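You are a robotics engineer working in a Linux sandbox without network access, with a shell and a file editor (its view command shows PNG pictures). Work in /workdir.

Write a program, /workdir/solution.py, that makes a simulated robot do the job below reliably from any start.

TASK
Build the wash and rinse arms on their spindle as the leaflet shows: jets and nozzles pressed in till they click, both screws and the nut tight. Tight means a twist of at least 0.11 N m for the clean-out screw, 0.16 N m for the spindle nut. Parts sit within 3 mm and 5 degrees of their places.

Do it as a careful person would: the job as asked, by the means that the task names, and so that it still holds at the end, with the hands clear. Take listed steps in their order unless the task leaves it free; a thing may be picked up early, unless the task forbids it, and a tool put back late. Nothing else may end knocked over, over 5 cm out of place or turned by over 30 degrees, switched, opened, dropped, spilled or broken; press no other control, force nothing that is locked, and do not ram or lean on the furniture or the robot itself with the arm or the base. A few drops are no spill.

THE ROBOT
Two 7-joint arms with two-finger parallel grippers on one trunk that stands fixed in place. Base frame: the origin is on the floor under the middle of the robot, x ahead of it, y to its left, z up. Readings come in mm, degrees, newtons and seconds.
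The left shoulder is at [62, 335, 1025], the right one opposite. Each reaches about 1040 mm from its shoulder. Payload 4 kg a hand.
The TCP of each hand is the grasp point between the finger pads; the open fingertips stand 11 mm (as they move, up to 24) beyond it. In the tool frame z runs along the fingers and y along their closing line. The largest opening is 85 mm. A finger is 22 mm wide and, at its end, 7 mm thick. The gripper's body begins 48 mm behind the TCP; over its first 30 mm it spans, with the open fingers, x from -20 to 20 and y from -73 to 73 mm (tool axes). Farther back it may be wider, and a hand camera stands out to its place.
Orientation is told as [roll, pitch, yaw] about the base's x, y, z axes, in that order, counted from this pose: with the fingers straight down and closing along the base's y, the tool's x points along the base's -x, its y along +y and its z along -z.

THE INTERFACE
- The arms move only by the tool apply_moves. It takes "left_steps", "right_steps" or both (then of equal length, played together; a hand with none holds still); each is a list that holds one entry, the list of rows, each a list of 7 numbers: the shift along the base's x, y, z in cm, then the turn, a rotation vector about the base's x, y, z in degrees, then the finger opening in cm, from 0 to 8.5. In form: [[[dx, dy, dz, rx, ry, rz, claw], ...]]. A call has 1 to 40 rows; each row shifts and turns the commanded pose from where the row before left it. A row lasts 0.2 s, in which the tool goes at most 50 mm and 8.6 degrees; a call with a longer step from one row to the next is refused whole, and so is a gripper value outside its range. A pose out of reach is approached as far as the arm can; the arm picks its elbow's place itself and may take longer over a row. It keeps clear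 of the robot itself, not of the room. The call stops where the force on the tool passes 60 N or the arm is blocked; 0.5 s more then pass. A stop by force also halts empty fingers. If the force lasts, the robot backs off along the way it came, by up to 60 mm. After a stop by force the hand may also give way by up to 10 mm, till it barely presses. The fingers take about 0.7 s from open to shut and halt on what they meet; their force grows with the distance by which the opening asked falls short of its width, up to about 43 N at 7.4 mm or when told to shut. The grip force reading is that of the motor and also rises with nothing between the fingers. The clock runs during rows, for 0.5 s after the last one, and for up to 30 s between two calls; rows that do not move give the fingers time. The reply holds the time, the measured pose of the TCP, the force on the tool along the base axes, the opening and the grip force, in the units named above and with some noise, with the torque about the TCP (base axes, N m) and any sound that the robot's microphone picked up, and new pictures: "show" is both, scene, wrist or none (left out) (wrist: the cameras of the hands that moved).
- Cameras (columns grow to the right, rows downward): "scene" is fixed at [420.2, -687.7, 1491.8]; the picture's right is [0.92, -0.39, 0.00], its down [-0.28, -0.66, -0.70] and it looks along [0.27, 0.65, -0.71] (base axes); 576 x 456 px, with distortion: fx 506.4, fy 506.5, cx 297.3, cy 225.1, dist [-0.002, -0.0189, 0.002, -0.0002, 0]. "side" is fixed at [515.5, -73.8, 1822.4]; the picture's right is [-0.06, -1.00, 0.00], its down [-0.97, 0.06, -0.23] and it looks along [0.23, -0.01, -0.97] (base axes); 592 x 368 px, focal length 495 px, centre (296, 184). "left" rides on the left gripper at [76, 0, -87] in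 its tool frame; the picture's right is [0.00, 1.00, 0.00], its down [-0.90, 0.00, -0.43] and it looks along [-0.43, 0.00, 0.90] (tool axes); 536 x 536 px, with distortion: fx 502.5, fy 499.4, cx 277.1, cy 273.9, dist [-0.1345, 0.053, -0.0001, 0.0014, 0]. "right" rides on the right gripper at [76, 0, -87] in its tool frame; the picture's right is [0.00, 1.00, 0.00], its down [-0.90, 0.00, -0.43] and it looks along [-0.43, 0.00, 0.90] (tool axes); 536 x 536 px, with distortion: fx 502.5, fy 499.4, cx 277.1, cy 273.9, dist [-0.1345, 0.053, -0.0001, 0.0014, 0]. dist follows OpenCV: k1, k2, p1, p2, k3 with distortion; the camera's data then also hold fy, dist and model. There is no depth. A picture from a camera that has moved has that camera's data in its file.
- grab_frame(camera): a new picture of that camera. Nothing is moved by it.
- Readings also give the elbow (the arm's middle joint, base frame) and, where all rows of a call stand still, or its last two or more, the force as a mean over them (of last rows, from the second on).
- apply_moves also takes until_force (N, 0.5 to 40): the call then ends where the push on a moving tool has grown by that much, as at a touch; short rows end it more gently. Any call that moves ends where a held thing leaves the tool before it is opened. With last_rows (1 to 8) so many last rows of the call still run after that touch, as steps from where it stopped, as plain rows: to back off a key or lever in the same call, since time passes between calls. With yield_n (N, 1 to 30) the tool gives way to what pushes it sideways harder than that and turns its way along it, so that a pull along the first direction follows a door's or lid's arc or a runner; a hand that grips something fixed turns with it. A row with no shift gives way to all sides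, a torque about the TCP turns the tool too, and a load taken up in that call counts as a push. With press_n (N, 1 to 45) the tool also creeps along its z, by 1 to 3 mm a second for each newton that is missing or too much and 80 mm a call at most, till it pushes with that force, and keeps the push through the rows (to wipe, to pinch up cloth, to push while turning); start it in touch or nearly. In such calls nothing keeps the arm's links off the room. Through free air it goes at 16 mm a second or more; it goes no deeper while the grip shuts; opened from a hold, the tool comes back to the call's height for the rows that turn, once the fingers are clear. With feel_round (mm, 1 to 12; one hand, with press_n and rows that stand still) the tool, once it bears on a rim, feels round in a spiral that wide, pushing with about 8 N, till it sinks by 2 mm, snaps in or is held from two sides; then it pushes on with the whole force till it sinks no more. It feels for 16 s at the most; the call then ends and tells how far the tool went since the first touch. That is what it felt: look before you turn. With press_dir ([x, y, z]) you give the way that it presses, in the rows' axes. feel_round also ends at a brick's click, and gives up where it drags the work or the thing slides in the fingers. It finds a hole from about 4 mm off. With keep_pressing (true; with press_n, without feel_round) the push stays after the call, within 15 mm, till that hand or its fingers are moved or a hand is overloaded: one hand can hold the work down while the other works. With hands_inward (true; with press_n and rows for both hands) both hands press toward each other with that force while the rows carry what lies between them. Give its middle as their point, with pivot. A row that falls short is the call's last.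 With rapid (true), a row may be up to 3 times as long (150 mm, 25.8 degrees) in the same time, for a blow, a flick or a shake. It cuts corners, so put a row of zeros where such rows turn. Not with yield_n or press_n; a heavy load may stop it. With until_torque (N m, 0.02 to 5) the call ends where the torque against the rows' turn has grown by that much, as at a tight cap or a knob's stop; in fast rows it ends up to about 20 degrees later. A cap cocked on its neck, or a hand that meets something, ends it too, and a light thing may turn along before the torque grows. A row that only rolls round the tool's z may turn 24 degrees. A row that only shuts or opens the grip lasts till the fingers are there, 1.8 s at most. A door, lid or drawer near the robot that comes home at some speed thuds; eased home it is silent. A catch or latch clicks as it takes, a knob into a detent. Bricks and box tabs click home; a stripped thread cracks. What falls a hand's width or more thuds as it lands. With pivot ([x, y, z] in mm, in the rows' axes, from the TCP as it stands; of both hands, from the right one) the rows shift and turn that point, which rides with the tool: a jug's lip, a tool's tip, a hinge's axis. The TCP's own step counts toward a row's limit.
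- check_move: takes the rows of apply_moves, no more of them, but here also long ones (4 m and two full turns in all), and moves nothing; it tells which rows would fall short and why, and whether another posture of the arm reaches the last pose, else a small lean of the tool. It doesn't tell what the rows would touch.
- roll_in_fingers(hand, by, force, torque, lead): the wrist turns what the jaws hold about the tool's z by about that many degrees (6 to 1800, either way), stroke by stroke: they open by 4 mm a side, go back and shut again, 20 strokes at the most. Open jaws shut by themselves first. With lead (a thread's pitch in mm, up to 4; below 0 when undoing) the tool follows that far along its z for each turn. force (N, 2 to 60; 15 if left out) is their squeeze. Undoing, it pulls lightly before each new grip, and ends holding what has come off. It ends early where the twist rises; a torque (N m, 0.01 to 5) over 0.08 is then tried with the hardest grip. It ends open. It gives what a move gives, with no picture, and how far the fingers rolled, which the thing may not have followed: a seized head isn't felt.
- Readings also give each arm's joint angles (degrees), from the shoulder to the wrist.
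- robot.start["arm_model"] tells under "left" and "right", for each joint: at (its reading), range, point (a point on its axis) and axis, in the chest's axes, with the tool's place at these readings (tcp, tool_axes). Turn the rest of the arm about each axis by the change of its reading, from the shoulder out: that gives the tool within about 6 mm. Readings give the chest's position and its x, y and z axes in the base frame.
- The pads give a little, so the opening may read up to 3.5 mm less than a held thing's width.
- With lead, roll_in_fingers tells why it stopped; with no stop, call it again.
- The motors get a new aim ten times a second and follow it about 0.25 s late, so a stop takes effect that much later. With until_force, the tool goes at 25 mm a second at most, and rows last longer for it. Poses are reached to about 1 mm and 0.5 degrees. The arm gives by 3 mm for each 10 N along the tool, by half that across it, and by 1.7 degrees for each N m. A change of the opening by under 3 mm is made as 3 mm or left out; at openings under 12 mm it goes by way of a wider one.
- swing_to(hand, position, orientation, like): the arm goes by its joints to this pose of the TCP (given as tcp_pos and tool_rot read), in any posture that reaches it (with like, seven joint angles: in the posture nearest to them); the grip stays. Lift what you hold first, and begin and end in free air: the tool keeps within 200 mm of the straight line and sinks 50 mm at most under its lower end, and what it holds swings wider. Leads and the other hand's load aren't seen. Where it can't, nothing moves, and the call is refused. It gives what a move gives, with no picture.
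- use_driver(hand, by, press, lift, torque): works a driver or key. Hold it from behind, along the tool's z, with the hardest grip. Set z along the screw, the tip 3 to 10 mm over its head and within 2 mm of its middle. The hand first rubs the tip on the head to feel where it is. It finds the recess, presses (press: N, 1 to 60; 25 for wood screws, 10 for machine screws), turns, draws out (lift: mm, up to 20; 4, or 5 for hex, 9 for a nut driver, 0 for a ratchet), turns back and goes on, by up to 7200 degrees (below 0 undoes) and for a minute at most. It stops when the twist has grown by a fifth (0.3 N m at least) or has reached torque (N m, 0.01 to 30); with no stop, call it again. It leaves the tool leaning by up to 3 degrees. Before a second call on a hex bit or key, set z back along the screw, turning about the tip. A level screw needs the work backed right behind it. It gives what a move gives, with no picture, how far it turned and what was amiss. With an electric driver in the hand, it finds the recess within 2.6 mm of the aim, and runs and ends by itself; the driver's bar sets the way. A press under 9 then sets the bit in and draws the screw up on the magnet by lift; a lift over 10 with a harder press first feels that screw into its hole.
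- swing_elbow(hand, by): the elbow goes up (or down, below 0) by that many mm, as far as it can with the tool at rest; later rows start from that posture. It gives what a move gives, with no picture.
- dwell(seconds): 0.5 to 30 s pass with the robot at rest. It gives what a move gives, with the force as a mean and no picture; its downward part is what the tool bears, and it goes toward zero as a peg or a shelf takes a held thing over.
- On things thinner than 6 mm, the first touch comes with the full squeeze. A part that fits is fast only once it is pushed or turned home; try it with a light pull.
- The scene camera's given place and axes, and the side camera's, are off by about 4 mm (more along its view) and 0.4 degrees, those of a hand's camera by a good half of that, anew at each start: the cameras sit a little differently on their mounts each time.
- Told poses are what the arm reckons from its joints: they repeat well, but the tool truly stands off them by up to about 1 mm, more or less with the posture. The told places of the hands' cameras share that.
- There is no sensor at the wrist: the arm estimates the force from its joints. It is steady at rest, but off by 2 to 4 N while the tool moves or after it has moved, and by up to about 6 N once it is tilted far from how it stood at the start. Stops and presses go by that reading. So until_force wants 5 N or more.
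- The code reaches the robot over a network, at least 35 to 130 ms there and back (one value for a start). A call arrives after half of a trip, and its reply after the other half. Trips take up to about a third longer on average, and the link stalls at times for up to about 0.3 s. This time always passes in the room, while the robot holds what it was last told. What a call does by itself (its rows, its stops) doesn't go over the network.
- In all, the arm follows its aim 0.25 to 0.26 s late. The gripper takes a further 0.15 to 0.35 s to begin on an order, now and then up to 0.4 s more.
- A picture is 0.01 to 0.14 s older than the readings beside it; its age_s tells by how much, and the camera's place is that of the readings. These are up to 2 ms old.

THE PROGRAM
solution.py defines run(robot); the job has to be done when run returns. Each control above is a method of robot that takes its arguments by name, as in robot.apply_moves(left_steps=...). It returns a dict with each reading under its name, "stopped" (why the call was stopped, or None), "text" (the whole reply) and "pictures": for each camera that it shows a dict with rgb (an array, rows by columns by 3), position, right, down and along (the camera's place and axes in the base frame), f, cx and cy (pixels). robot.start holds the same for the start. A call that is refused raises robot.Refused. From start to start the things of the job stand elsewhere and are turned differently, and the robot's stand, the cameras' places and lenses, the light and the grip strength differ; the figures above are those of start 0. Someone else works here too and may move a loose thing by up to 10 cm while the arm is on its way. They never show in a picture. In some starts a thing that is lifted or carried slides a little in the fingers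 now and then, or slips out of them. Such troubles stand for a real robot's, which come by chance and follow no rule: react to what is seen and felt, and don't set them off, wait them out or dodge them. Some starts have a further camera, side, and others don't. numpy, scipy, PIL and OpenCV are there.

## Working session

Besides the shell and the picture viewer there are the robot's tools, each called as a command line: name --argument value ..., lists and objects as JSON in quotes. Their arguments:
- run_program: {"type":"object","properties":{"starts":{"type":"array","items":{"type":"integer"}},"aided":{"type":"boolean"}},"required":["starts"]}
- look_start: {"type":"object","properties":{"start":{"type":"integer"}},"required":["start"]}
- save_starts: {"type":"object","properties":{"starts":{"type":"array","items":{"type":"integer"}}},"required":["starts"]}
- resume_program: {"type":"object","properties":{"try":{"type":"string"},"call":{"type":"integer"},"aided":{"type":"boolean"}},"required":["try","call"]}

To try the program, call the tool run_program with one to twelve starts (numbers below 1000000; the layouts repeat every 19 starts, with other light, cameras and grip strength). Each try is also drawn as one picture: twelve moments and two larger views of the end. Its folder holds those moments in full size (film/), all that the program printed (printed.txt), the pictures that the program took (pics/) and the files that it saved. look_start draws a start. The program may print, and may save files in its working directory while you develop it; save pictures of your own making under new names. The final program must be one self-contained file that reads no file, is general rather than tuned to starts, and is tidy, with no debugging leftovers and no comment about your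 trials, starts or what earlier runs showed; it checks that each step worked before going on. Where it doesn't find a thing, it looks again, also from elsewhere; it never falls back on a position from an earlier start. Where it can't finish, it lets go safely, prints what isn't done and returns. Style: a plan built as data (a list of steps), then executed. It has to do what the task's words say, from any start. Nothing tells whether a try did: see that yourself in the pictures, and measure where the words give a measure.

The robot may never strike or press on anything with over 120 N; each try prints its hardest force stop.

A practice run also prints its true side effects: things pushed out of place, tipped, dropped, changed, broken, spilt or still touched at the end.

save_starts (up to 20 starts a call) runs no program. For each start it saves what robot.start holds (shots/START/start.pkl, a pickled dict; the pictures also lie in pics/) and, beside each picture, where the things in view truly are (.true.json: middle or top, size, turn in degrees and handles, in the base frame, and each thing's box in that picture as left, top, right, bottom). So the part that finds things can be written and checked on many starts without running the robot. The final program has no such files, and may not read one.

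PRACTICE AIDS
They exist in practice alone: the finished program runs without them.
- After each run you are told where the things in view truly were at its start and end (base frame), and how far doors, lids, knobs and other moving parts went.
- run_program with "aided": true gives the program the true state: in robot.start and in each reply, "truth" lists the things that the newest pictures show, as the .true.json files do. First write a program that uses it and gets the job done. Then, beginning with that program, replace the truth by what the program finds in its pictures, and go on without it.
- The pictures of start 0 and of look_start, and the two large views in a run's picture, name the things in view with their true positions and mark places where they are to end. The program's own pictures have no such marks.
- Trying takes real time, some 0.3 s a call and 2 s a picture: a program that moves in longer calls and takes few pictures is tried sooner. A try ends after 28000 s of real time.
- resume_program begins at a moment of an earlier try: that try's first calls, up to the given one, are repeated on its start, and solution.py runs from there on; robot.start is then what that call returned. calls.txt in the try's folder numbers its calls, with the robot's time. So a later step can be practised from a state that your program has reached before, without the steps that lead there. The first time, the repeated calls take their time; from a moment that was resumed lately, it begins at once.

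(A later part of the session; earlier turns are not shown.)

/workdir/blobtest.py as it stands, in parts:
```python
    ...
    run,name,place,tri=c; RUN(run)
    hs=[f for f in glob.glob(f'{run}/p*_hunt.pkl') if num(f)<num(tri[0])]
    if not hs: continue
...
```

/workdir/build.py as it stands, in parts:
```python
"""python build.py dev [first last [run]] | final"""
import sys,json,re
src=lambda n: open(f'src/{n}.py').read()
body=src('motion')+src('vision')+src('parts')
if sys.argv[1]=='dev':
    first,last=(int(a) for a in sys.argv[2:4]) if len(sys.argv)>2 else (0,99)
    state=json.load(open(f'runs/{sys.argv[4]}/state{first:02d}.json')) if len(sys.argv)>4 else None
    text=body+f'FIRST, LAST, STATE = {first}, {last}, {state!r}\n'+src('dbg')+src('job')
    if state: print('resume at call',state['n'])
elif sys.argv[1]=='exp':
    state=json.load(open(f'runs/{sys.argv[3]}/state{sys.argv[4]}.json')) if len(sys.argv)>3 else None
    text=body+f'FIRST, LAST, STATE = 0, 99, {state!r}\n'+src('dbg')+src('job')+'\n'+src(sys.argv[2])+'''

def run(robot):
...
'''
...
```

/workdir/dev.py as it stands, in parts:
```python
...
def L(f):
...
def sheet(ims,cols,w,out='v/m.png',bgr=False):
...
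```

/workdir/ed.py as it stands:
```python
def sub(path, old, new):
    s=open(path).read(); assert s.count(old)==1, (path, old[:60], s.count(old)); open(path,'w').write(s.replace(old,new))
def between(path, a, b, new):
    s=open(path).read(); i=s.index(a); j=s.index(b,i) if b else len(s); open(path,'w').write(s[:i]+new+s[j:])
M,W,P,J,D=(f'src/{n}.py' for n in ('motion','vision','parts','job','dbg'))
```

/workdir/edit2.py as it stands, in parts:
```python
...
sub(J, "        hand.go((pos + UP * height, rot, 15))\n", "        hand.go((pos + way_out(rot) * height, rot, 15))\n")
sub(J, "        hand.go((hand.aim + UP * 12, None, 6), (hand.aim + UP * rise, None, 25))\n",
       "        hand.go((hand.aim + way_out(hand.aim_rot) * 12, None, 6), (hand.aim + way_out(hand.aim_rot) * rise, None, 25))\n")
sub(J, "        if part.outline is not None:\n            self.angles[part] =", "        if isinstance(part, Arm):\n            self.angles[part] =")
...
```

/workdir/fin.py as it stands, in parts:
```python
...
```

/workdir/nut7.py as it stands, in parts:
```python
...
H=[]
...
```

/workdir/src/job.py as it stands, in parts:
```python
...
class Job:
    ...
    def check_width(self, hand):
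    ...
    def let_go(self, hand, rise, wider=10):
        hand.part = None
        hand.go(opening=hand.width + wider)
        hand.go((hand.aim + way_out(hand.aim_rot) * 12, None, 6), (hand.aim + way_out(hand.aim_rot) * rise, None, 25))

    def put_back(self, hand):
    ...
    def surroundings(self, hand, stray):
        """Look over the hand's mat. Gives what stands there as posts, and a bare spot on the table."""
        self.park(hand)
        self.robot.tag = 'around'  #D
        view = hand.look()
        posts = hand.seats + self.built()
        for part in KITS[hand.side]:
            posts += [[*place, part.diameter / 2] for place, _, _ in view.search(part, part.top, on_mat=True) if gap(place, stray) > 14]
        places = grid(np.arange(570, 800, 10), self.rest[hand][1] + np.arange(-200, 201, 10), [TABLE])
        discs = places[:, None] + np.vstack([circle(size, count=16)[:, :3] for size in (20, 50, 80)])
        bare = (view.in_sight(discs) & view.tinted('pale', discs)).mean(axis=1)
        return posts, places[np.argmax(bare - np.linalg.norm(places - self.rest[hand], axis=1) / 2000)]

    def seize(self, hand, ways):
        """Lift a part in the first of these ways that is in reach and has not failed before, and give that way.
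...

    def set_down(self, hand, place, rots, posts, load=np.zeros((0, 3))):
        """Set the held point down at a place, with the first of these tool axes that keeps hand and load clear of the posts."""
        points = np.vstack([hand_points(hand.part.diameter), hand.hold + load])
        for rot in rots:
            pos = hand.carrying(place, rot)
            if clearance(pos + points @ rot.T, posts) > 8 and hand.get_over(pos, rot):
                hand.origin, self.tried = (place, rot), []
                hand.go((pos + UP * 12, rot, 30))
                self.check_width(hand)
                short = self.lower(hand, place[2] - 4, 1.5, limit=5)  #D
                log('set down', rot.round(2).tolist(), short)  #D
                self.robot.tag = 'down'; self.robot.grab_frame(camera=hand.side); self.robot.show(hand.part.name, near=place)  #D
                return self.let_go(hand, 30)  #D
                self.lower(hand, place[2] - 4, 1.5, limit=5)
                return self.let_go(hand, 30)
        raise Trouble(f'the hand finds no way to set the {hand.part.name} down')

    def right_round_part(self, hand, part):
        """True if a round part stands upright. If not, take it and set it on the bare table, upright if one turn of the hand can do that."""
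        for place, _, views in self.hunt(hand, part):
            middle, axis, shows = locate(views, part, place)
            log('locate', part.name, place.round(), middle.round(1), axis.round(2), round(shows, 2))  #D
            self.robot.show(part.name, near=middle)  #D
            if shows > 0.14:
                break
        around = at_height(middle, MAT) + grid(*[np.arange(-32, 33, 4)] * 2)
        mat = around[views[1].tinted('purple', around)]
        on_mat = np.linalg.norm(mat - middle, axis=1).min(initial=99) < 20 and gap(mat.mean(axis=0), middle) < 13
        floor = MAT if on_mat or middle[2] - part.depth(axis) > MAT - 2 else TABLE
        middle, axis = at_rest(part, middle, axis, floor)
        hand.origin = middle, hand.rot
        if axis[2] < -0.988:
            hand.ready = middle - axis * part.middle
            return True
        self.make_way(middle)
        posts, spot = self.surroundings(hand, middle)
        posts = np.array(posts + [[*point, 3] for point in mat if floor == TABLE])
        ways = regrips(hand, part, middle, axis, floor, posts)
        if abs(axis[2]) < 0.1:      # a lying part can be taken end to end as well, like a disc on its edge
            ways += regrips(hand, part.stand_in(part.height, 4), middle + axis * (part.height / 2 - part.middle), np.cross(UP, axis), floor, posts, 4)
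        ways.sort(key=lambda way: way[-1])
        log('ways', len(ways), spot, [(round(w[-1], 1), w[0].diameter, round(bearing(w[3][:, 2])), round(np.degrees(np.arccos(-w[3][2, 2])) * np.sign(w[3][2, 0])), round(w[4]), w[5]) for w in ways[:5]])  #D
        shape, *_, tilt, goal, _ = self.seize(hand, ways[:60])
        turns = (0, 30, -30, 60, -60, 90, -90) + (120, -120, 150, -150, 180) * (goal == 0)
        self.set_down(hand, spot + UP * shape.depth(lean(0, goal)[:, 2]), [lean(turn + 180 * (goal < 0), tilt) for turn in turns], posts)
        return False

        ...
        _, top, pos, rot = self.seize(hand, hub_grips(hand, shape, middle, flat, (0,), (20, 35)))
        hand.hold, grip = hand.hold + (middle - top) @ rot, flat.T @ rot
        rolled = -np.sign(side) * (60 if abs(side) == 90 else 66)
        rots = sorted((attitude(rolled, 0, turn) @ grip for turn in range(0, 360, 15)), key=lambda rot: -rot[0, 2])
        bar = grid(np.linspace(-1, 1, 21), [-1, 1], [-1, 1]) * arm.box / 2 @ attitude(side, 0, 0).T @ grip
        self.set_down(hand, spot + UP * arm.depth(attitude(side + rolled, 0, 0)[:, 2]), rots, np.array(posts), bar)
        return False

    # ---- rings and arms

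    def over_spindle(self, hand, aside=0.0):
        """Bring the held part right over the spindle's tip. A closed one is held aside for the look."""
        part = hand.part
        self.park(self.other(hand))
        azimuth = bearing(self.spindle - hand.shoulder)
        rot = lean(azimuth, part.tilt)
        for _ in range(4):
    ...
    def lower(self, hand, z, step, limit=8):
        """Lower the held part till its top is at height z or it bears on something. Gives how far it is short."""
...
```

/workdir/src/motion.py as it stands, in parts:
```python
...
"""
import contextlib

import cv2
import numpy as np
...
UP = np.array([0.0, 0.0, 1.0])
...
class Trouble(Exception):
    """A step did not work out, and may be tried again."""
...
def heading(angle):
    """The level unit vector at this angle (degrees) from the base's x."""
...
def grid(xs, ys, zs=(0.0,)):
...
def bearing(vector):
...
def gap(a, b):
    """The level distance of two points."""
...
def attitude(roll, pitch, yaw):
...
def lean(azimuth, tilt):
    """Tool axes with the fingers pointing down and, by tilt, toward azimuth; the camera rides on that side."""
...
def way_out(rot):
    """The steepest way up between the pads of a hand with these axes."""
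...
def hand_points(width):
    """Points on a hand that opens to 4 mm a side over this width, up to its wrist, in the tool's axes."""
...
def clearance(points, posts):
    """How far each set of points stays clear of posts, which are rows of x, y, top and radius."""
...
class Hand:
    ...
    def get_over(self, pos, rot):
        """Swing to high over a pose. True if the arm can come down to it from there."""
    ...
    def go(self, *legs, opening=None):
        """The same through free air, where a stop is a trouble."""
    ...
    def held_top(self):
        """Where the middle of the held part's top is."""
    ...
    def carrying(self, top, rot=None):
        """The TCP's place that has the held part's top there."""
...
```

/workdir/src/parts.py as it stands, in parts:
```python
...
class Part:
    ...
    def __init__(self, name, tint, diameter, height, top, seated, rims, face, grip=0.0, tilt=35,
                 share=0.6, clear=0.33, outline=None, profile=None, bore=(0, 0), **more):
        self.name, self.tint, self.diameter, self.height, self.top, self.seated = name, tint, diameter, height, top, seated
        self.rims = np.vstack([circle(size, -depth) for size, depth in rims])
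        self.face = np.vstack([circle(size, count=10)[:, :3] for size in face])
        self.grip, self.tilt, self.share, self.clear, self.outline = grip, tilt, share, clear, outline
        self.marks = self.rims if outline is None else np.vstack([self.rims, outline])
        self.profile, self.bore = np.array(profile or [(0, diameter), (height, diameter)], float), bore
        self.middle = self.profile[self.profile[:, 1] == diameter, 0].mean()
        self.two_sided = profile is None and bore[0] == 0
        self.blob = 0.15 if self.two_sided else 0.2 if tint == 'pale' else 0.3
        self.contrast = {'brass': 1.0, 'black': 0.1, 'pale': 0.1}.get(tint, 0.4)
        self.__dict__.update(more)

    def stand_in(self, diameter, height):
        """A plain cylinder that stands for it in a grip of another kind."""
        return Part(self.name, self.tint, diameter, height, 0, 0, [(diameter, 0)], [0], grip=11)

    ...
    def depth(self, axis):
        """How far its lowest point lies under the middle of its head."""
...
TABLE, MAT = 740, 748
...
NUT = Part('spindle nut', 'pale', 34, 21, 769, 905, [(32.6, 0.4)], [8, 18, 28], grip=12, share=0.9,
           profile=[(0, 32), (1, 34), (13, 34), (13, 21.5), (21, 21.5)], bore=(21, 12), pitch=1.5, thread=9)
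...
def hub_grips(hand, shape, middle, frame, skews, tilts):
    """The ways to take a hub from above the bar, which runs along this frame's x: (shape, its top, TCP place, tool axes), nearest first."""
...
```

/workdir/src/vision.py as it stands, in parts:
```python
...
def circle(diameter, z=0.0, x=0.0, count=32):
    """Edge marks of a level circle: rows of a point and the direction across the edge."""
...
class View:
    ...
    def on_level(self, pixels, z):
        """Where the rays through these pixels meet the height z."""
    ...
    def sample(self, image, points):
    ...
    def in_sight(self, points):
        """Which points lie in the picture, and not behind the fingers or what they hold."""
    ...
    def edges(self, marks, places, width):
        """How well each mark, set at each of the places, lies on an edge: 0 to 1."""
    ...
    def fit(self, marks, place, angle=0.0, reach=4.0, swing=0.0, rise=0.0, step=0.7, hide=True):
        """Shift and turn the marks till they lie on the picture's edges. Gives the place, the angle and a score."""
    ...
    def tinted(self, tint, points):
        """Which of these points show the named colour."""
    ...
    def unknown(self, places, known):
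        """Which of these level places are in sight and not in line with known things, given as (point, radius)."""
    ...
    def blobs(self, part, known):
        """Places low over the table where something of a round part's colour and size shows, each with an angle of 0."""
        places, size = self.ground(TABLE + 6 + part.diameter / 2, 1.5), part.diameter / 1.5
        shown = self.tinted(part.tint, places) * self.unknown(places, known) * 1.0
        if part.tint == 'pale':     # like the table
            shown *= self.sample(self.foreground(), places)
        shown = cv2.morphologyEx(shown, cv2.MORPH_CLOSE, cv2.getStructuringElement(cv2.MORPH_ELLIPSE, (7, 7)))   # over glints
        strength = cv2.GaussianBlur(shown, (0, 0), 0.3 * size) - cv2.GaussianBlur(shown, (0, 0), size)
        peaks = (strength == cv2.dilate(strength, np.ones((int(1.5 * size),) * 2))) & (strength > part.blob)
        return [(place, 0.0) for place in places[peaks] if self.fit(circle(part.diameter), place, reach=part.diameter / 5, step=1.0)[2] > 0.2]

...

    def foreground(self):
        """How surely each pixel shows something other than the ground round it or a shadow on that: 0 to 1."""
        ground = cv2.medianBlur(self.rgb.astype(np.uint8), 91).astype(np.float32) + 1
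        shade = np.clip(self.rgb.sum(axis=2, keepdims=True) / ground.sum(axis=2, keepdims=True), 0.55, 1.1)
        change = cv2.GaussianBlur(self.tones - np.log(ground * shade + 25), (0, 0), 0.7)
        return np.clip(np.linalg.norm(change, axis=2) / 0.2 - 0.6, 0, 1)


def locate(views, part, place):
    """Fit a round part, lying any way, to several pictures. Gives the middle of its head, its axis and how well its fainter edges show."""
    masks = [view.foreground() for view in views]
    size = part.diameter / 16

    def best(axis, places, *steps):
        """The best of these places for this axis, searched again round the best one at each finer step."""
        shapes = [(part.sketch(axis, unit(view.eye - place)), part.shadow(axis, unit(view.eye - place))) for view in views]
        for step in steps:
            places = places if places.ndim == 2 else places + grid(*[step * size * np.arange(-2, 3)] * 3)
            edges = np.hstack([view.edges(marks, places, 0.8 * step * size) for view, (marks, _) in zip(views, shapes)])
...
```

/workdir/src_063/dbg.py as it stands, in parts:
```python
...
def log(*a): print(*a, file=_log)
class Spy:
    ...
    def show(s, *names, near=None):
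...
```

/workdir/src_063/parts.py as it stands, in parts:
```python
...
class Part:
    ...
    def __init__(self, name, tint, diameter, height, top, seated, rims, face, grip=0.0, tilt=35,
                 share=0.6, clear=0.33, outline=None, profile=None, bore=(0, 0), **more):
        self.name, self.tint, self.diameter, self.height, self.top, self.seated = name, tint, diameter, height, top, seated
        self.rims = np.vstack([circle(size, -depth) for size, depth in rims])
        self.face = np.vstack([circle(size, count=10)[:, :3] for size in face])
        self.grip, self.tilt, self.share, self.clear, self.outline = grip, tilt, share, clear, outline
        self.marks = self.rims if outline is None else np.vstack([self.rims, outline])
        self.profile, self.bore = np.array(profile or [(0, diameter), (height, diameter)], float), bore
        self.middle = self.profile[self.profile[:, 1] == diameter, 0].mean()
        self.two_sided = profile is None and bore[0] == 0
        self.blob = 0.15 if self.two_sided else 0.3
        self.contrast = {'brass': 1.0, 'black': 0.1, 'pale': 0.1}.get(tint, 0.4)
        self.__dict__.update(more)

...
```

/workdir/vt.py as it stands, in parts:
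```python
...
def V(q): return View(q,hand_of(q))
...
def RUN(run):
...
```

```bash
cd /workdir; for n in 220 221 222 223; do echo "##### $n"; grep -E "^(DROPPED|TROUBLE|locate|set down|hold|STOPPED|REFUSED|    TRUE (wash arm|rinse arm|spindle nut))" runs/063_start$n/log.txt | cut -c1-150 | awk '!/TRUE/ || prev ~ /locate|set down|hold/ {print} {prev=$0}' | head -70; done
```

```text
##### 220
TROUBLE the thrust washer has slipped out of the fingers
locate thrust washer [690.  56. 767.] [696.4  47.7 743.3] [ 0.01  0.   -1.  ] 0.37
    TRUE wash arm [779.0, 269.0, 764.0] -73.0 0 [748.0, 781.0]
DROPPED wash arm travel 3
locate wash arm [781. 270. 770.] [778.9 270.1 762.3] [ -1.  -0. 108.] 0.3
    TRUE wash arm [779.0, 271.0, 764.0] -72.0 0 [748.0, 781.0]
hold [-2.3 -0.  12.6]
    TRUE wash arm [779.0, 270.0, 810.0] -72.0 0 [793.0, 826.0]
DROPPED rinse arm roll 4
locate rinse arm [681. 280. 765.] [679.4 280.4 758.7] [178.   0.  85.] 0.44
    TRUE rinse arm [680.0, 281.0, 760.0] -95.0 180 [748.0, 772.0]
hold [-5.8  0.  13.9]
    TRUE rinse arm [680.0, 280.0, 804.0] -95.0 180 [791.0, 817.0]
set down [[-0.06, 0.39, 0.92], [0.99, -0.11, 0.11], [0.14, 0.91, -0.38]] 8.29321518681536
    TRUE rinse arm [669.0, 436.0, 764.0] -104.0 115 [744.0, 785.0]
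locate rinse arm [689. 432. 765.] [688.9 432.4 752.5] [178.   4.  71.] 0.42
    TRUE rinse arm [689.0, 433.0, 754.0] -109.0 176 [734.0, 773.0]
hold [-3.5 -0.  15.6]
    TRUE rinse arm [689.0, 433.0, 799.0] -109.0 176 [779.0, 819.0]
TROUBLE the hand finds no way to set the rinse arm down
locate rinse arm [688. 436. 765.] [687.7 433.7 752.8] [178.   4.  67.] 0.41
    TRUE rinse arm [688.0, 434.0, 754.0] -113.0 176 [734.0, 773.0]
hold [-5.8 -0.  13.9]
    TRUE rinse arm [688.0, 434.0, 799.0] -113.0 176 [779.0, 818.0]
REFUSED it found no way there; nothing moved
REFUSED it found no way there; nothing moved
REFUSED it found no way there; nothing moved
REFUSED it found no way there; nothing moved
TROUBLE the hand finds no way to set the rinse arm down
locate rinse arm [686. 437. 765.] [685.6 435.1 752.6] [177.   3.  65.] 0.4
    TRUE rinse arm [686.0, 436.0, 753.0] -115.0 176 [734.0, 773.0]
hold [-5.8  0.  13.9]
    TRUE rinse arm [686.0, 436.0, 799.0] -115.0 176 [779.0, 818.0]
set down [[-0.06, -0.39, 0.92], [-0.99, -0.11, -0.11], [0.14, -0.91, -0.38]] 6.035056070097994
    TRUE rinse arm [568.0, 148.0, 762.0] -75.0 113 [735.0, 789.0]
locate rinse arm [591. 158. 765.] [591.9 153.4 751. ] [180.  -1. 106.] 0.41
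hold [-3.5  0.  15.6]
    TRUE rinse arm [592.0, 154.0, 796.0] -74.0 180 [783.0, 808.0]
set down [[0.21, 0.29, 0.93], [0.95, -0.29, -0.12], [0.23, 0.91, -0.33]] 11.996045272302126
    TRUE rinse arm [659.0, 436.0, 768.0] 46.0 114 [748.0, 788.0]
locate rinse arm [671. 426. 765.] [669.8 426.5 752.3] [176.   2.  44.] 0.38
    TRUE rinse arm [670.0, 427.0, 753.0] 44.0 175 [736.0, 771.0]
hold [-3.5 -0.  15.6]
    TRUE rinse arm [671.0, 427.0, 799.0] 44.0 175 [781.0, 816.0]
REFUSED it found no way there; nothing moved
REFUSED it found no way there; nothing moved
REFUSED it found no way there; nothing moved
REFUSED it found no way there; nothing moved
TROUBLE the hand finds no way to set the rinse arm down
locate rinse arm [673. 425. 765.] [671.4 425.3 752.3] [177.   3.  40.] 0.36
    TRUE rinse arm [672.0, 426.0, 753.0] 40.0 176 [736.0, 771.0]
hold [-5.8 -0.  13.9]
    TRUE rinse arm [673.0, 426.0, 799.0] 40.0 176 [781.0, 816.0]
set down [[-0.06, 0.39, 0.92], [0.99, -0.11, 0.11], [0.14, 0.91, -0.38]] 8.317381959159661
    TRUE rinse arm [660.0, 436.0, 764.0] 75.0 114 [744.0, 784.0]
locate rinse arm [682. 432. 765.] [682.  431.7 753. ] [177.   3.  74.] 0.44
    TRUE rinse arm [683.0, 432.0, 754.0] 74.0 176 [734.0, 773.0]
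hold [-3.5 -0.  15.6]
    TRUE rinse arm [682.0, 432.0, 800.0] 75.0 176 [780.0, 820.0]
REFUSED it found no way there; nothing moved
REFUSED it found no way there; nothing moved
REFUSED it found no way there; nothing moved
REFUSED it found no way there; nothing moved
TROUBLE the hand finds no way to set the rinse arm down
locate rinse arm [683. 434. 765.] [682.5 432.6 752.8] [178.   3.  73.] 0.41
    TRUE rinse arm [683.0, 433.0, 754.0] 73.0 176 [734.0, 773.0]
hold [-5.8 -0.  13.9]
    TRUE rinse arm [683.0, 434.0, 798.0] 73.0 176 [778.0, 818.0]
REFUSED it found no way there; nothing moved
REFUSED it found no way there; nothing moved
##### 221
DROPPED wash arm roll 4
locate wash arm [770. 270. 770.] [766.9 272.6 770.3] [268.  -2. 101.] 0.23
    TRUE wash arm [766.0, 272.0, 770.0] -79.0 90 [741.0, 799.0]
hold [-3.5 -0.  15.5]
    TRUE wash arm [766.0, 271.0, 815.0] -79.0 90 [785.0, 845.0]
set down [[-0.27, 0.48, 0.83], [0.92, -0.13, 0.37], [0.29, 0.87, -0.41]] 3.5998404408801434
    TRUE wash arm [581.0, 245.0, 765.0] 75.0 28 [739.0, 790.0]
locate wash arm [572. 243. 770.] [573.5 246.9 755.6] [ 0. -1. 75.] 0.33
    TRUE wash arm [573.0, 246.0, 757.0] 75.0 1 [738.0, 776.0]
hold [-2.3 -0.  12.6]
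    TRUE wash arm [573.0, 247.0, 801.0] 75.0 1 [782.0, 821.0]
DROPPED rinse arm roll 2
locate rinse arm [783. 284. 765.] [778.4 282.2 764.3] [270.  -4. 104.] 0.38
    TRUE rinse arm [778.0, 282.0, 764.0] -76.0 90 [741.0, 787.0]
hold [-3.5 -0.  16.3]
    TRUE rinse arm [778.0, 281.0, 808.0] -76.0 90 [785.0, 832.0]
set down [[-0.27, 0.48, 0.83], [0.92, -0.13, 0.37], [0.29, 0.87, -0.41]] 5.542371308031534
    TRUE rinse arm [581.0, 243.0, 758.0] 76.0 30 [738.0, 779.0]
locate rinse arm [578. 248. 765.] [577.  244.1 751.8] [-2. -2. 76.] 0.51
    TRUE rinse arm [577.0, 244.0, 752.0] 76.0 2 [737.0, 768.0]
hold [-0.6 -0.  11.5]
    TRUE rinse arm [577.0, 244.0, 797.0] 76.0 2 [781.0, 813.0]
DROPPED spindle nut travel 1
locate spindle nut [675.  90. 763.] [676.7  88.  764.8] [-0.64  0.75 -0.15] 0.25
hold [ 0.5  0.  16.5]
set down [[-0.91, 0.0, -0.42], [0.0, 1.0, 0.0], [0.42, -0.0, -0.91]] 4.810634234986651
locate spindle nut [698.  44. 763.] [696.4  35.1 751.3] [ 0.89 -0.45  0.09] 0.01
locate spindle nut [674. -12. 763.] [674.9 -15.9 761.5] [-0.81  0.4  -0.42] 0.06
locate spindle nut [782. -26. 763.] [784.2 -37.  775.8] [ 0.41 -0.84  0.36] 0.02
locate spindle nut [618. 655. 763.] [602.1 646.8 764.4] [ 0.27 -0.9  -0.35] 0.04
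locate spindle nut [ 733. -139.  763.] [ 724.9 -139.3  750.6] [-0.07 -0.36 -0.93] 0.0
locate spindle nut [709. 658. 763.] [696.8 655.9 769.8] [-0.    0.96 -0.28] 0.03
TROUBLE the spindle nut is not to be found
locate spindle nut [698.  44. 763.] [696.2  35.1 751.3] [ 0.89 -0.45  0.09] 0.01
locate spindle nut [673. -12. 763.] [676.  -15.4 759.7] [-0.8   0.43 -0.42] 0.04
locate spindle nut [783. -26. 763.] [784.2 -37.1 775.2] [ 0.41 -0.84  0.36] 0.02
locate spindle nut [551. 649. 763.] [544.3 634.6 755.3] [-0.6   0.74  0.31] 0.05
locate spindle nut [619. 656. 763.] [607.1 646.3 773.7] [-0.81 -0.59 -0.  ] 0.03
locate spindle nut [ 733. -138.  763.] [ 724.5 -138.9  750.6] [-0.13 -0.37 -0.92] 0.01
locate spindle nut [710. 658. 763.] [699.6 655.8 769.8] [-0.    0.96 -0.28] 0.03
TROUBLE the spindle nut is not to be found
locate spindle nut [699.  43. 763.] [696.7  35.7 751.9] [ 0.89 -0.45  0.09] 0.01
locate spindle nut [674. -11. 763.] [675.5 -15.3 760.5] [-0.81  0.4  -0.42] 0.05
locate spindle nut [782. -26. 763.] [784.2 -37.  774.7] [ 0.41 -0.84  0.36] 0.03
locate spindle nut [618. 657. 763.] [606.8 647.3 773.1] [-0.79 -0.62 -0.04] 0.05
locate spindle nut [ 732. -139.  763.] [ 725.2 -139.   750.6] [-0.07 -0.36 -0.93] 0.01
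locate spindle nut [709. 659. 763.] [698.5 656.3 770.6] [-0.    0.96 -0.28] 0.03
TROUBLE the spindle nut is not to be found
locate spindle nut [699.  45. 763.] [696.4  35.5 751.3] [ 0.89 -0.45  0.09] 0.01
locate spindle nut [671. -14. 763.] [674.6 -15.7 761.5] [-0.81  0.4  -0.42] 0.04
locate spindle nut [552. 649. 763.] [544.9 638.  777.6] [ 0.09 -0.96 -0.27] 0.05
locate spindle nut [618. 656. 763.] [605.3 650.1 775.7] [-0.2  -0.93 -0.3 ] 0.04
locate spindle nut [ 732. -139.  763.] [ 724.8 -139.1  750.6] [-0.07 -0.36 -0.93] 0.01
locate spindle nut [710. 660. 763.] [699.3 657.1 769.3] [-0.    0.96 -0.28] 0.03
TROUBLE the spindle nut is not to be found
locate spindle nut [698.  43. 763.] [696.4  35.6 751.7] [ 0.89 -0.45  0.09] 0.01
locate spindle nut [674. -12. 763.] [675.  -15.6 761.2] [-0.81  0.4  -0.42] 0.05
locate spindle nut [618. 657. 763.] [605.9 650.5 771.2] [-0.07 -0.94 -0.33] 0.04
locate spindle nut [ 732. -139.  763.] [ 724.5 -139.4  748.3] [ 0.13  0.21 -0.97] 0.0
locate spindle nut [710. 660. 763.] [699.6 656.7 770.2] [-0.    0.96 -0.28] 0.03
TROUBLE the spindle nut is not to be found
locate spindle nut [611. 259. 763.] [611.2 246.5 755.6] [-0.9  -0.1  -0.42] 0.03
locate spindle nut [699.  43. 763.] [696.3  35.8 751.7] [ 0.89 -0.45  0.09] 0.0
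locate spindle nut [674. -12. 763.] [676.9 -11.9 760.9] [-0.81  0.4  -0.42] 0.04
locate spindle nut [782. -26. 763.] [784.  -37.2 776.1] [ 0.41 -0.84  0.36] 0.02
locate spindle nut [553. 649. 763.] [546.6 638.1 777.4] [ 0.07 -0.96 -0.26] 0.04
locate spindle nut [618. 656. 763.] [605.7 649.2 770.6] [-0.12 -0.94 -0.31] 0.04
locate spindle nut [ 733. -139.  763.] [ 723.9 -139.8  752.6] [-0.25  0.43 -0.87] 0.01
locate spindle nut [708. 658. 763.] [697.  655.9 769.3] [-0.    0.96 -0.28] 0.03
TROUBLE the spindle nut is not to be found
##### 222
DROPPED wash arm travel 2
locate wash arm [778. 257. 770.] [775.7 256.5 763.2] [ 1.  0. 97.] 0.31
    TRUE wash arm [775.0, 256.0, 764.0] -83.0 0 [748.0, 781.0]
hold [-2.3  0.  12.6]
    TRUE wash arm [776.0, 256.0, 809.0] -83.0 0 [792.0, 825.0]
DROPPED rinse arm roll 4
locate rinse arm [673. 278. 765.] [670.3 275.7 764.2] [90. -4. 74.] 0.38
    TRUE rinse arm [670.0, 275.0, 764.0] -106.0 90 [741.0, 787.0]
hold [-5.8  0.  14.7]
    TRUE rinse arm [670.0, 276.0, 809.0] -106.0 90 [787.0, 832.0]
set down [[-0.3, 0.5, 0.81], [0.94, -0.0, 0.34], [0.17, 0.87, -0.47]] 4.306267563678716
    TRUE rinse arm [660.0, 445.0, 758.0] -92.0 30 [737.0, 780.0]
locate rinse arm [656. 446. 765.] [656.6 446.1 752.9] [-1.  3. 89.] 0.46
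    TRUE rinse arm [656.0, 446.0, 753.0] -91.0 4 [733.0, 773.0]
hold [-0.6  0.  11.5]
TROUBLE the rinse arm has slipped out of the fingers
locate rinse arm [649. 442. 765.] [649.6 443.7 752.7] [-3.  4. 92.] 0.43
    TRUE rinse arm [649.0, 444.0, 753.0] -88.0 4 [733.0, 773.0]
hold [-0.6  0.  11.5]
    TRUE rinse arm [650.0, 444.0, 798.0] -88.0 4 [777.0, 819.0]
DROPPED spindle nut travel 3
locate spindle nut [626. 139. 763.] [624.7 140.1 762.1] [ 0.   -0.04 -1.  ] 0.38
##### 223
DROPPED wash arm roll 4
locate wash arm [738. 250. 770.] [736.8 253.7 752.3] [92.  0. 63.] 0.09
    TRUE wash arm [754.0, 194.0, 764.0] -114.0 0 [748.0, 781.0]
locate wash arm [754. 193. 770.] [752.6 195.4 762. ] [ 1.  0. 66.] 0.24
    TRUE wash arm [754.0, 194.0, 764.0] -114.0 0 [748.0, 781.0]
hold [-2.3 -0.  12.6]
    TRUE wash arm [754.0, 195.0, 808.0] -114.0 0 [791.0, 825.0]
DROPPED rinse arm roll 2
locate rinse arm [725. 210. 765.] [723.2 208.9 763.2] [179.  -4.  74.] 0.39
    TRUE rinse arm [724.0, 208.0, 765.0] -106.0 174 [741.0, 789.0]
hold [-5.8 -0.  13.9]
    TRUE rinse arm [724.0, 208.0, 811.0] -106.0 174 [786.0, 836.0]
set down [[-0.31, 0.41, 0.86], [0.94, -0.0, 0.34], [0.14, 0.91, -0.38]] 6.546410991373705
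    TRUE rinse arm [569.0, 252.0, 762.0] -89.0 114 [742.0, 782.0]
locate rinse arm [589. 254. 765.] [591.4 253.5 752.4] [176.   2.  90.] 0.38
    TRUE rinse arm [593.0, 253.0, 753.0] -91.0 174 [735.0, 772.0]
hold [-5.8  0.  13.9]
    TRUE rinse arm [592.0, 252.0, 797.0] -91.0 175 [779.0, 815.0]
set down [[-0.55, -0.39, 0.74], [-0.83, 0.11, -0.55], [0.14, -0.91, -0.38]] 8.09446783988244
    TRUE rinse arm [579.0, 304.0, 764.0] -106.0 113 [744.0, 784.0]
locate rinse arm [600. 294. 765.] [601.4 298.3 750.2] [179.   0.  80.] 0.33
    TRUE rinse arm [602.0, 297.0, 752.0] -100.0 180 [740.0, 764.0]
hold [-5.8 -0.  13.9]
    TRUE rinse arm [602.0, 297.0, 798.0] -100.0 180 [786.0, 810.0]
set down [[-0.31, 0.41, 0.86], [0.94, -0.0, 0.34], [0.14, 0.91, -0.38]] 6.435693375962842
    TRUE rinse arm [570.0, 254.0, 762.0] -90.0 114 [742.0, 782.0]
locate rinse arm [590. 257. 765.] [591.8 255.2 751.9] [176.   2.  87.] 0.36
    TRUE rinse arm [593.0, 255.0, 753.0] -94.0 175 [736.0, 771.0]
hold [-5.8 -0.  13.9]
    TRUE rinse arm [592.0, 254.0, 798.0] -94.0 175 [781.0, 816.0]
set down [[-0.55, -0.39, 0.74], [-0.83, 0.11, -0.55], [0.14, -0.91, -0.38]] 5.537220645746402
    TRUE rinse arm [569.0, 284.0, 762.0] -105.0 114 [742.0, 782.0]
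TROUBLE the rinse arm does not stand up
locate rinse arm [597. 281. 765.] [597.3 276.5 751.1] [179.   0.  76.] 0.35
    TRUE rinse arm [599.0, 276.0, 752.0] -104.0 180 [740.0, 764.0]
hold [-5.8 -0.  13.9]
    TRUE rinse arm [598.0, 277.0, 796.0] -104.0 180 [784.0, 808.0]
set down [[-0.31, 0.41, 0.86], [0.94, -0.0, 0.34], [0.14, 0.91, -0.38]] 6.510355543706055
    TRUE rinse arm [569.0, 294.0, 761.0] -90.0 115 [742.0, 781.0]
locate rinse arm [593. 295. 765.] [595.1 296.6 750.9] [176.   2.  88.] 0.37
    TRUE rinse arm [596.0, 296.0, 753.0] -92.0 178 [736.0, 769.0]
hold [-5.8  0.  13.9]
    TRUE rinse arm [596.0, 294.0, 797.0] -92.0 177 [780.0, 815.0]
set down [[-0.55, -0.39, 0.74], [-0.83, 0.11, -0.55], [0.14, -0.91, -0.38]] 5.383325107851988
    TRUE rinse arm [569.0, 253.0, 762.0] -106.0 117 [741.0, 782.0]
locate rinse arm [590. 253. 765.] [590.2 247.4 750.7] [176.   1.  74.] 0.32
hold [-5.8 -0.  13.9]
    TRUE rinse arm [590.0, 248.0, 798.0] -106.0 180 [785.0, 810.0]
set down [[-0.31, 0.41, 0.86], [0.94, -0.0, 0.34], [0.14, 0.91, -0.38]] 6.618831090043159
    TRUE rinse arm [569.0, 274.0, 762.0] -89.0 118 [742.0, 782.0]
locate rinse arm [588. 275. 765.] [588.1 274.6 750.7] [177.   3.  90.] 0.35
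    TRUE rinse arm [589.0, 274.0, 753.0] -91.0 177 [736.0, 770.0]
hold [-5.8  0.  13.9]
    TRUE rinse arm [589.0, 274.0, 798.0] -91.0 177 [781.0, 815.0]
set down [[-0.31, -0.41, 0.86], [-0.94, 0.0, -0.34], [0.14, -0.91, -0.38]] 8.11796906585198
    TRUE rinse arm [578.0, 323.0, 765.0] -90.0 115 [745.0, 784.0]
TROUBLE the rinse arm does not stand up
locate rinse arm [607. 324. 765.] [608.4 324.7 751.2] [174.   3.  86.] 0.39
    TRUE rinse arm [609.0, 324.0, 753.0] -94.0 176 [736.0, 770.0]
hold [-5.8 -0.  13.9]
    TRUE rinse arm [609.0, 324.0, 798.0] -93.0 177 [781.0, 816.0]
set down [[-0.31, 0.41, 0.86], [0.94, -0.0, 0.34], [0.14, 0.91, -0.38]] 6.1214957002646315
    TRUE rinse arm [569.0, 244.0, 762.0] -90.0 115 [742.0, 781.0]
locate rinse arm [587. 247. 765.] [588.1 245.5 751.3] [177.   2.  87.] 0.34
    TRUE rinse arm [589.0, 245.0, 753.0] -93.0 176 [736.0, 771.0]
hold [-5.8  0.  13.9]
    TRUE rinse arm [588.0, 245.0, 798.0] -94.0 176 [781.0, 816.0]
set down [[-0.55, -0.39, 0.74], [-0.83, 0.11, -0.55], [0.14, -0.91, -0.38]] 7.770957221638469
    TRUE rinse arm [579.0, 284.0, 764.0] -105.0 113 [744.0, 784.0]
locate rinse arm [590. 285. 765.] [592.1 281.5 750.5] [180.   0.  73.] 0.31
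```

```bash
cd /workdir && grep -n -A14 "DROPPED spindle nut" runs/063_start221/log.txt | cut -c1-200 | head -5; grep -n "set down" runs/063_start221/log.txt | cut -c1-100; ls runs/063_start221/*_down.pkl; cat > t1.py <<'EOF'
from vt import *
run=RUN('runs/063_start221'); num=lambda f:int(os.path.basename(f)[1:].split('_')[0])
fs=sorted(glob.glob(f'{run}/p*.pkl'),key=num); k=[i for i,f in enumerate(fs) if 'down' in f][-1]
sel=[fs[k-1],fs[k]]+[f for f in fs[k:] if 'hunt' in f][:2]
ims=[]
for f in sel:
    v=V(L(f)); ims.append(v.rgb.astype(np.uint8)); print(f)
for f in sel[2:]:
    v=V(L(f)); ims.append((np.dstack([v.foreground()]*3)*255).astype(np.uint8))
sheet(ims,3,533)
EOF
python t1.py
```

```text
384:DROPPED spindle nut travel 1
385- 296 l 3  [668.9, 115.4, 990.2] [-0.1, 34.9, -179.8] F[-0.7, -0.9, -0.5] Tz-0.05 w39.1 t462.3/508  
386- 297 l swin {'position': [590.0, 245.0, 1050.0], 'orientation': [0.0, 35.0, 180.0]} [589.9, 245.6, 1050.2] [0.2, 35.0, -179.9] F[0.6, -1.2, 1.4] Tz-0.08 w39.1 t463.9/510  
387- 298 l 4  [603.0, 141.0, 1015.1] [0.0, 35.1, 160.5] F[-0.3, -0.3, 0.5] Tz0.1 w84.9 t465.7/511  
388- 299 l 1  [602.9, 141.1, 1014.9] [0.0, 35.1, 160.5] F[-0.3, -0.4, 0.6] Tz0.11 w84.9 t466.5/512  
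137:set down [[-0.27, 0.48, 0.83], [0.92, -0.13, 0.37], [0.29, 0.87, -0.41]] 3.5998404408801434
271:set down [[-0.27, 0.48, 0.83], [0.92, -0.13, 0.37], [0.29, 0.87, -0.41]] 5.542371308031534
413:set down [[-0.91, 0.0, -0.42], [0.0, 1.0, 0.0], [0.42, -0.0, -0.91]] 4.810634234986651
runs/063_start221/p108_l_down.pkl
runs/063_start221/p215_l_down.pkl
runs/063_start221/p327_l_down.pkl
runs/063_start221/p320_l_regrip.pkl
runs/063_start221/p327_l_down.pkl
runs/063_start221/p334_l_hunt.pkl
runs/063_start221/p346_l_hunt.pkl
```

View /workdir/v/m.png

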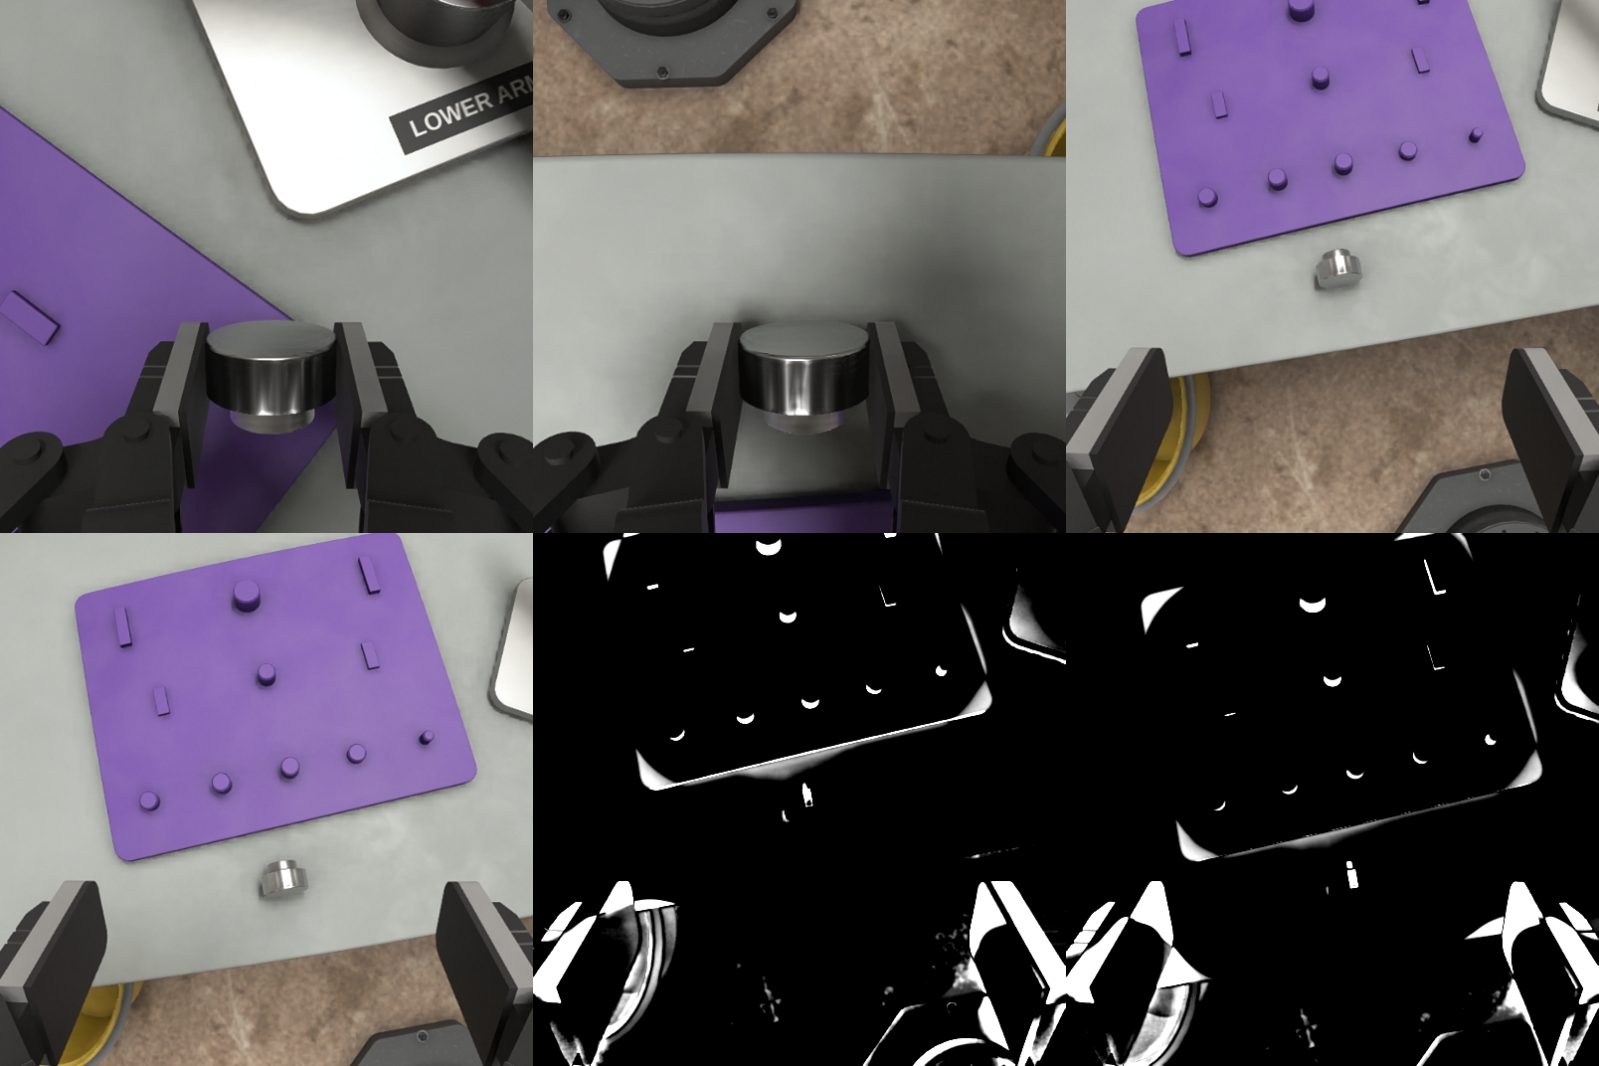

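```bash
cd /workdir && cat > nut9.py <<'EOF'
from nut7 import *
run=RUN('runs/063_start221'); num=lambda f:int(os.path.basename(f)[1:].split('_')[0])
for k in (334,346):
    v=V(L(f'{run}/p{k}_l_hunt.pkl')); H.append((221,v,v.on_level([[273,270] if k==334 else [285,348]],760)[0]))
for f in sorted(glob.glob(f'{run}/p*_hunt.pkl'),key=num):
    if 346<num(f)<420:
        v=V(L(f)); H.append((221,v,H[-1][2]))
def fg(self,lo,hi,scale):
    ground = cv2.medianBlur(self.rgb.astype(np.uint8), 91).astype(np.float32) + 1
    shade = np.clip(self.rgb.sum(axis=2, keepdims=True) / ground.sum(axis=2, keepdims=True), lo, hi)
    change = cv2.GaussianBlur(self.tones - np.log(ground * shade + 25), (0, 0), 0.7)
    return np.clip(np.linalg.norm(change, axis=2) / scale - 0.6, 0, 1)
def blobs(self,part,mode):
    places, size = self.ground(TABLE + 6 + part.diameter / 2, 1.5), part.diameter / 1.5
    shown = self.tinted(part.tint, places) * self.unknown(places, []) * 1.0
    if mode[0]=='fg': shown *= self.sample(fg(self,*mode[1:]), places)
    else:
        e=self.edges(circle(0,count=8)[:4],places.reshape(-1,3),mode[1]).max(axis=1).reshape(shown.shape)
        shown *= np.clip(e/mode[2]-1,0,1)
    shown = cv2.morphologyEx(shown, cv2.MORPH_CLOSE, cv2.getStructuringElement(cv2.MORPH_ELLIPSE, (mode[-1] if mode[0]=='e' else 7,)*2))
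    strength = cv2.GaussianBlur(shown, (0, 0), 0.3 * size) - cv2.GaussianBlur(shown, (0, 0), size)
    peaks = (strength == cv2.dilate(strength, np.ones((int(1.5 * size),) * 2))) & (strength > 0.1)
    return [(p,s,self.fit(circle(part.diameter), p, reach=part.diameter / 5, step=1.0)[2]) for p,s in zip(places[peaks],strength[peaks]) if 525<p[0]<940]
for mode in (('fg',0.55,1.1,0.2),('fg',1,1,0.2),('fg',1,1,0.12),('e',1.5,0.12,21),('e',1.5,0.16,21)):
    print(mode)
    T=[];F=[]
    for n,v,p in H:
        bs=blobs(v,NUT,mode)
        if v.in_sight(p[None])[0]: T.append([(round(float(s),2),round(f,2),round(gap(b,p))) for b,s,f in bs if gap(b,p)<17])
        F.append(sum(s>0.2 and f>0.2 for b,s,f in bs if gap(b,p)>=17))
    print('  ',T); print('  ',F)
EOF
python nut9.py
```

```text
('fg', 0.55, 1.1, 0.2)
   [[(0.25, 0.26, 1)], [(0.32, 0.29, 5)], [(0.49, 0.33, 3)], [(0.37, 0.48, 5)], [(0.61, 0.48, 1)], [(0.29, 0.37, 8)], [(0.28, 0.39, 8)], [(0.48, 0.43, 3)], [], [(0.11, 0.26, 3)], []]
   [np.int64(6), np.int64(7), np.int64(7), np.int64(6), np.int64(5), np.int64(2), 1, np.int64(6), np.int64(1), np.int64(1), np.int64(0), np.int64(7), np.int64(1), np.int64(6), np.int64(1), np.int64(1)]
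('fg', 1, 1, 0.2)
   [[(0.5, 0.27, 6)], [(0.59, 0.29, 1)], [(0.64, 0.33, 2)], [(0.59, 0.48, 9)], [(0.65, 0.48, 3)], [(0.63, 0.37, 4)], [(0.61, 0.39, 4)], [(0.65, 0.43, 4)], [(0.63, 0.3, 5)], [(0.62, 0.26, 3)], [(0.63, 0.3, 5)]]
   [np.int64(9), np.int64(9), np.int64(8), np.int64(8), np.int64(6), np.int64(3), 1, np.int64(5), np.int64(1), np.int64(1), np.int64(0), np.int64(7), np.int64(2), np.int64(6), np.int64(1), np.int64(1)]
('fg', 1, 1, 0.12)
   [[(0.57, 0.28, 8)], [(0.59, 0.29, 1)], [(0.64, 0.33, 4)], [(0.56, 0.35, 14)], [(0.63, 0.48, 3)], [(0.64, 0.37, 6)], [(0.61, 0.39, 4)], [(0.67, 0.43, 5)], [(0.62, 0.3, 3)], [(0.61, 0.26, 3)], [(0.62, 0.3, 4)]]
   [np.int64(10), np.int64(8), np.int64(8), 10, 6, np.int64(3), np.int64(1), np.int64(8), np.int64(1), np.int64(1), 0, np.int64(6), np.int64(3), np.int64(7), np.int64(1), np.int64(1)]
('e', 1.5, 0.12, 21)
   [[(0.61, 0.27, 10)], [(0.65, 0.29, 3)], [(0.63, 0.33, 2)], [(0.55, 0.31, 17)], [(0.6, 0.48, 7)], [(0.63, 0.37, 6)], [(0.61, 0.39, 6)], [(0.66, 0.43, 6)], [(0.62, 0.3, 3)], [(0.62, 0.26, 5)], [(0.62, 0.3, 5)]]
   [np.int64(8), np.int64(6), np.int64(6), 5, np.int64(7), np.int64(2), np.int64(0), np.int64(5), np.int64(0), np.int64(0), np.int64(0), np.int64(5), np.int64(1), np.int64(4), np.int64(0), np.int64(0)]
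('e', 1.5, 0.16, 21)
   [[(0.63, 0.28, 9)], [(0.65, 0.29, 3)], [(0.63, 0.33, 1)], [(0.57, 0.33, 16)], [(0.62, 0.48, 7)], [(0.64, 0.37, 4)], [(0.62, 0.39, 6)], [(0.66, 0.43, 6)], [(0.63, 0.3, 3)], [(0.63, 0.26, 5)], [(0.63, 0.3, 3)]]
   [np.int64(7), np.int64(7), np.int64(6), np.int64(5), np.int64(7), np.int64(2), np.int64(0), np.int64(5), np.int64(0), np.int64(0), np.int64(0), np.int64(5), np.int64(2), np.int64(5), np.int64(0), np.int64(0)]
```

```bash
cd /workdir && cat > edit3.py <<'EOF'
from ed import *
sub(W,"shown *= self.sample(self.foreground(), places)","shown *= self.sample(self.foreground(1, 1), places)")
sub(W,'''    def foreground(self):
        """How surely each pixel shows something other than the ground round it or a shadow on that: 0 to 1."""''','''    def foreground(self, darkest, lightest):
        """How surely each pixel shows something other than the ground round it, in a shade between these: 0 to 1."""''')
sub(W,"keepdims=True), 0.55, 1.1)","keepdims=True), darkest, lightest)")
sub(W,"masks = [view.foreground() for view in views]","masks = [view.foreground(0.55, 1.1) for view in views]")
sub(P,"self.blob = 0.15 if self.two_sided else 0.2 if tint == 'pale' else 0.3","self.blob = 0.15 if self.two_sided else 0.3")
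sub(P,"[0], grip=11)","[0], grip=9)")
sub(J, "        hand.go((hand.aim + way_out(hand.aim_rot) * 12, None, 6), (hand.aim + way_out(hand.aim_rot) * rise, None, 25))\n",
       "        hand.go((hand.aim + UP * 12, None, 6), (hand.aim + UP * rise, None, 25))\n")
sub(J, '''Gives what stands there as posts, and a bare spot on the table."""''', '''Gives what stands there as posts, and bare spots on the table."""''')
sub(J, '''        return posts, places[np.argmax(bare - np.linalg.norm(places - self.rest[hand], axis=1) / 2000)]
''', '''        spots = []
        for index in np.argsort(np.linalg.norm(places - self.rest[hand], axis=1) / 2000 - bare):
            if not spots or bare[index] > 0.9 and all(gap(places[index], spot) > 60 for spot in spots):
                spots.append(places[index])
        return posts, spots
''')
between(J, "    def set_down(", "    def right_round_part(", '''    def set_down(self, hand, spots, depth, rots, posts, load=np.zeros((0, 3))):
        """Bring the held point down to this height over a spot, with the first tool axes that keep hand and load clear of the posts."""
        points = np.vstack([hand_points(hand.part.diameter), hand.hold + load])
        for rot, spot in itertools.product(rots, spots):
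            pos = hand.carrying(spot + UP * depth, rot)
            if clearance(pos + points @ rot.T, posts) > 8 and hand.get_over(pos, rot):
                hand.origin, self.tried = (spot + UP * depth, rot), []
                hand.go((pos + UP * 12, rot, 30))
                self.check_width(hand)
                self.lower(hand, spot[2] + depth - 4, 1.5, limit=5)
                log('set down', spot, rot.round(2).tolist(), hand.held_top()[2] - spot[2] - depth)  #D
                self.robot.tag = 'down'; self.robot.grab_frame(camera=hand.side); self.robot.show(hand.part.name, near=spot)  #D
                return
        raise Trouble(f'the hand finds no way to set the {hand.part.name} down')

''')
sub(J, "        posts, spot = self.surroundings(hand, middle)\n        posts = np.array", "        posts, spots = self.surroundings(hand, middle)\n        posts = np.array")
sub(J, "log('ways', len(ways), spot,", "log('ways', len(ways), np.array(spots)[:, :2].tolist(),")
sub(J, '''        self.set_down(hand, spot + UP * shape.depth(lean(0, goal)[:, 2]), [lean(turn + 180 * (goal < 0), tilt) for turn in turns], posts)
''', '''        self.set_down(hand, spots, shape.depth(lean(0, goal)[:, 2]), [lean(turn + 180 * (goal < 0), tilt) for turn in turns], posts)
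        self.let_go(hand, 30)
''')
between(J, "        posts, spot = self.surroundings(hand, middle)\n        shape =", "    # ---- rings and arms", '''        posts, spots = self.surroundings(hand, middle)
        shape = arm.stand_in(arm.height, arm.diameter) if abs(side) == 90 else arm.stand_in(arm.diameter, arm.height)
        _, top, _, rot = self.seize(hand, hub_grips(hand, shape, middle, flat, (0,), (15, 25)))
        hand.hold, grip = hand.hold + (middle - top) @ rot, flat.T @ rot
        rolls = [-60 * np.sign(side)] if abs(side) == 90 else [-60, 60]
        rots = sorted((attitude(roll, 0, turn) @ grip for roll in rolls for turn in range(0, 360, 15)), key=lambda rot: -rot[0, 2])
        bar = grid(np.linspace(-1, 1, 21), [-1, 1], [-1, 1]) * arm.box / 2 @ attitude(side, 0, 0).T @ grip
        self.set_down(hand, spots, arm.depth(attitude(side + rolls[0], 0, 0)[:, 2]), rots, np.array(posts), bar)
        hand.part = None
        hand.go(opening=hand.width + 6)
        hand.go((hand.aim + heading(bearing(way_out(hand.rot))) * 30 + UP * 4, None, 5))      # the upper finger tips it
        return False

''')
sub(M, "import contextlib\n", "import contextlib\nimport itertools\n")
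EOF
python edit3.py && python build.py exp e15 063_start223 10
```

```text
resume at call 164
```

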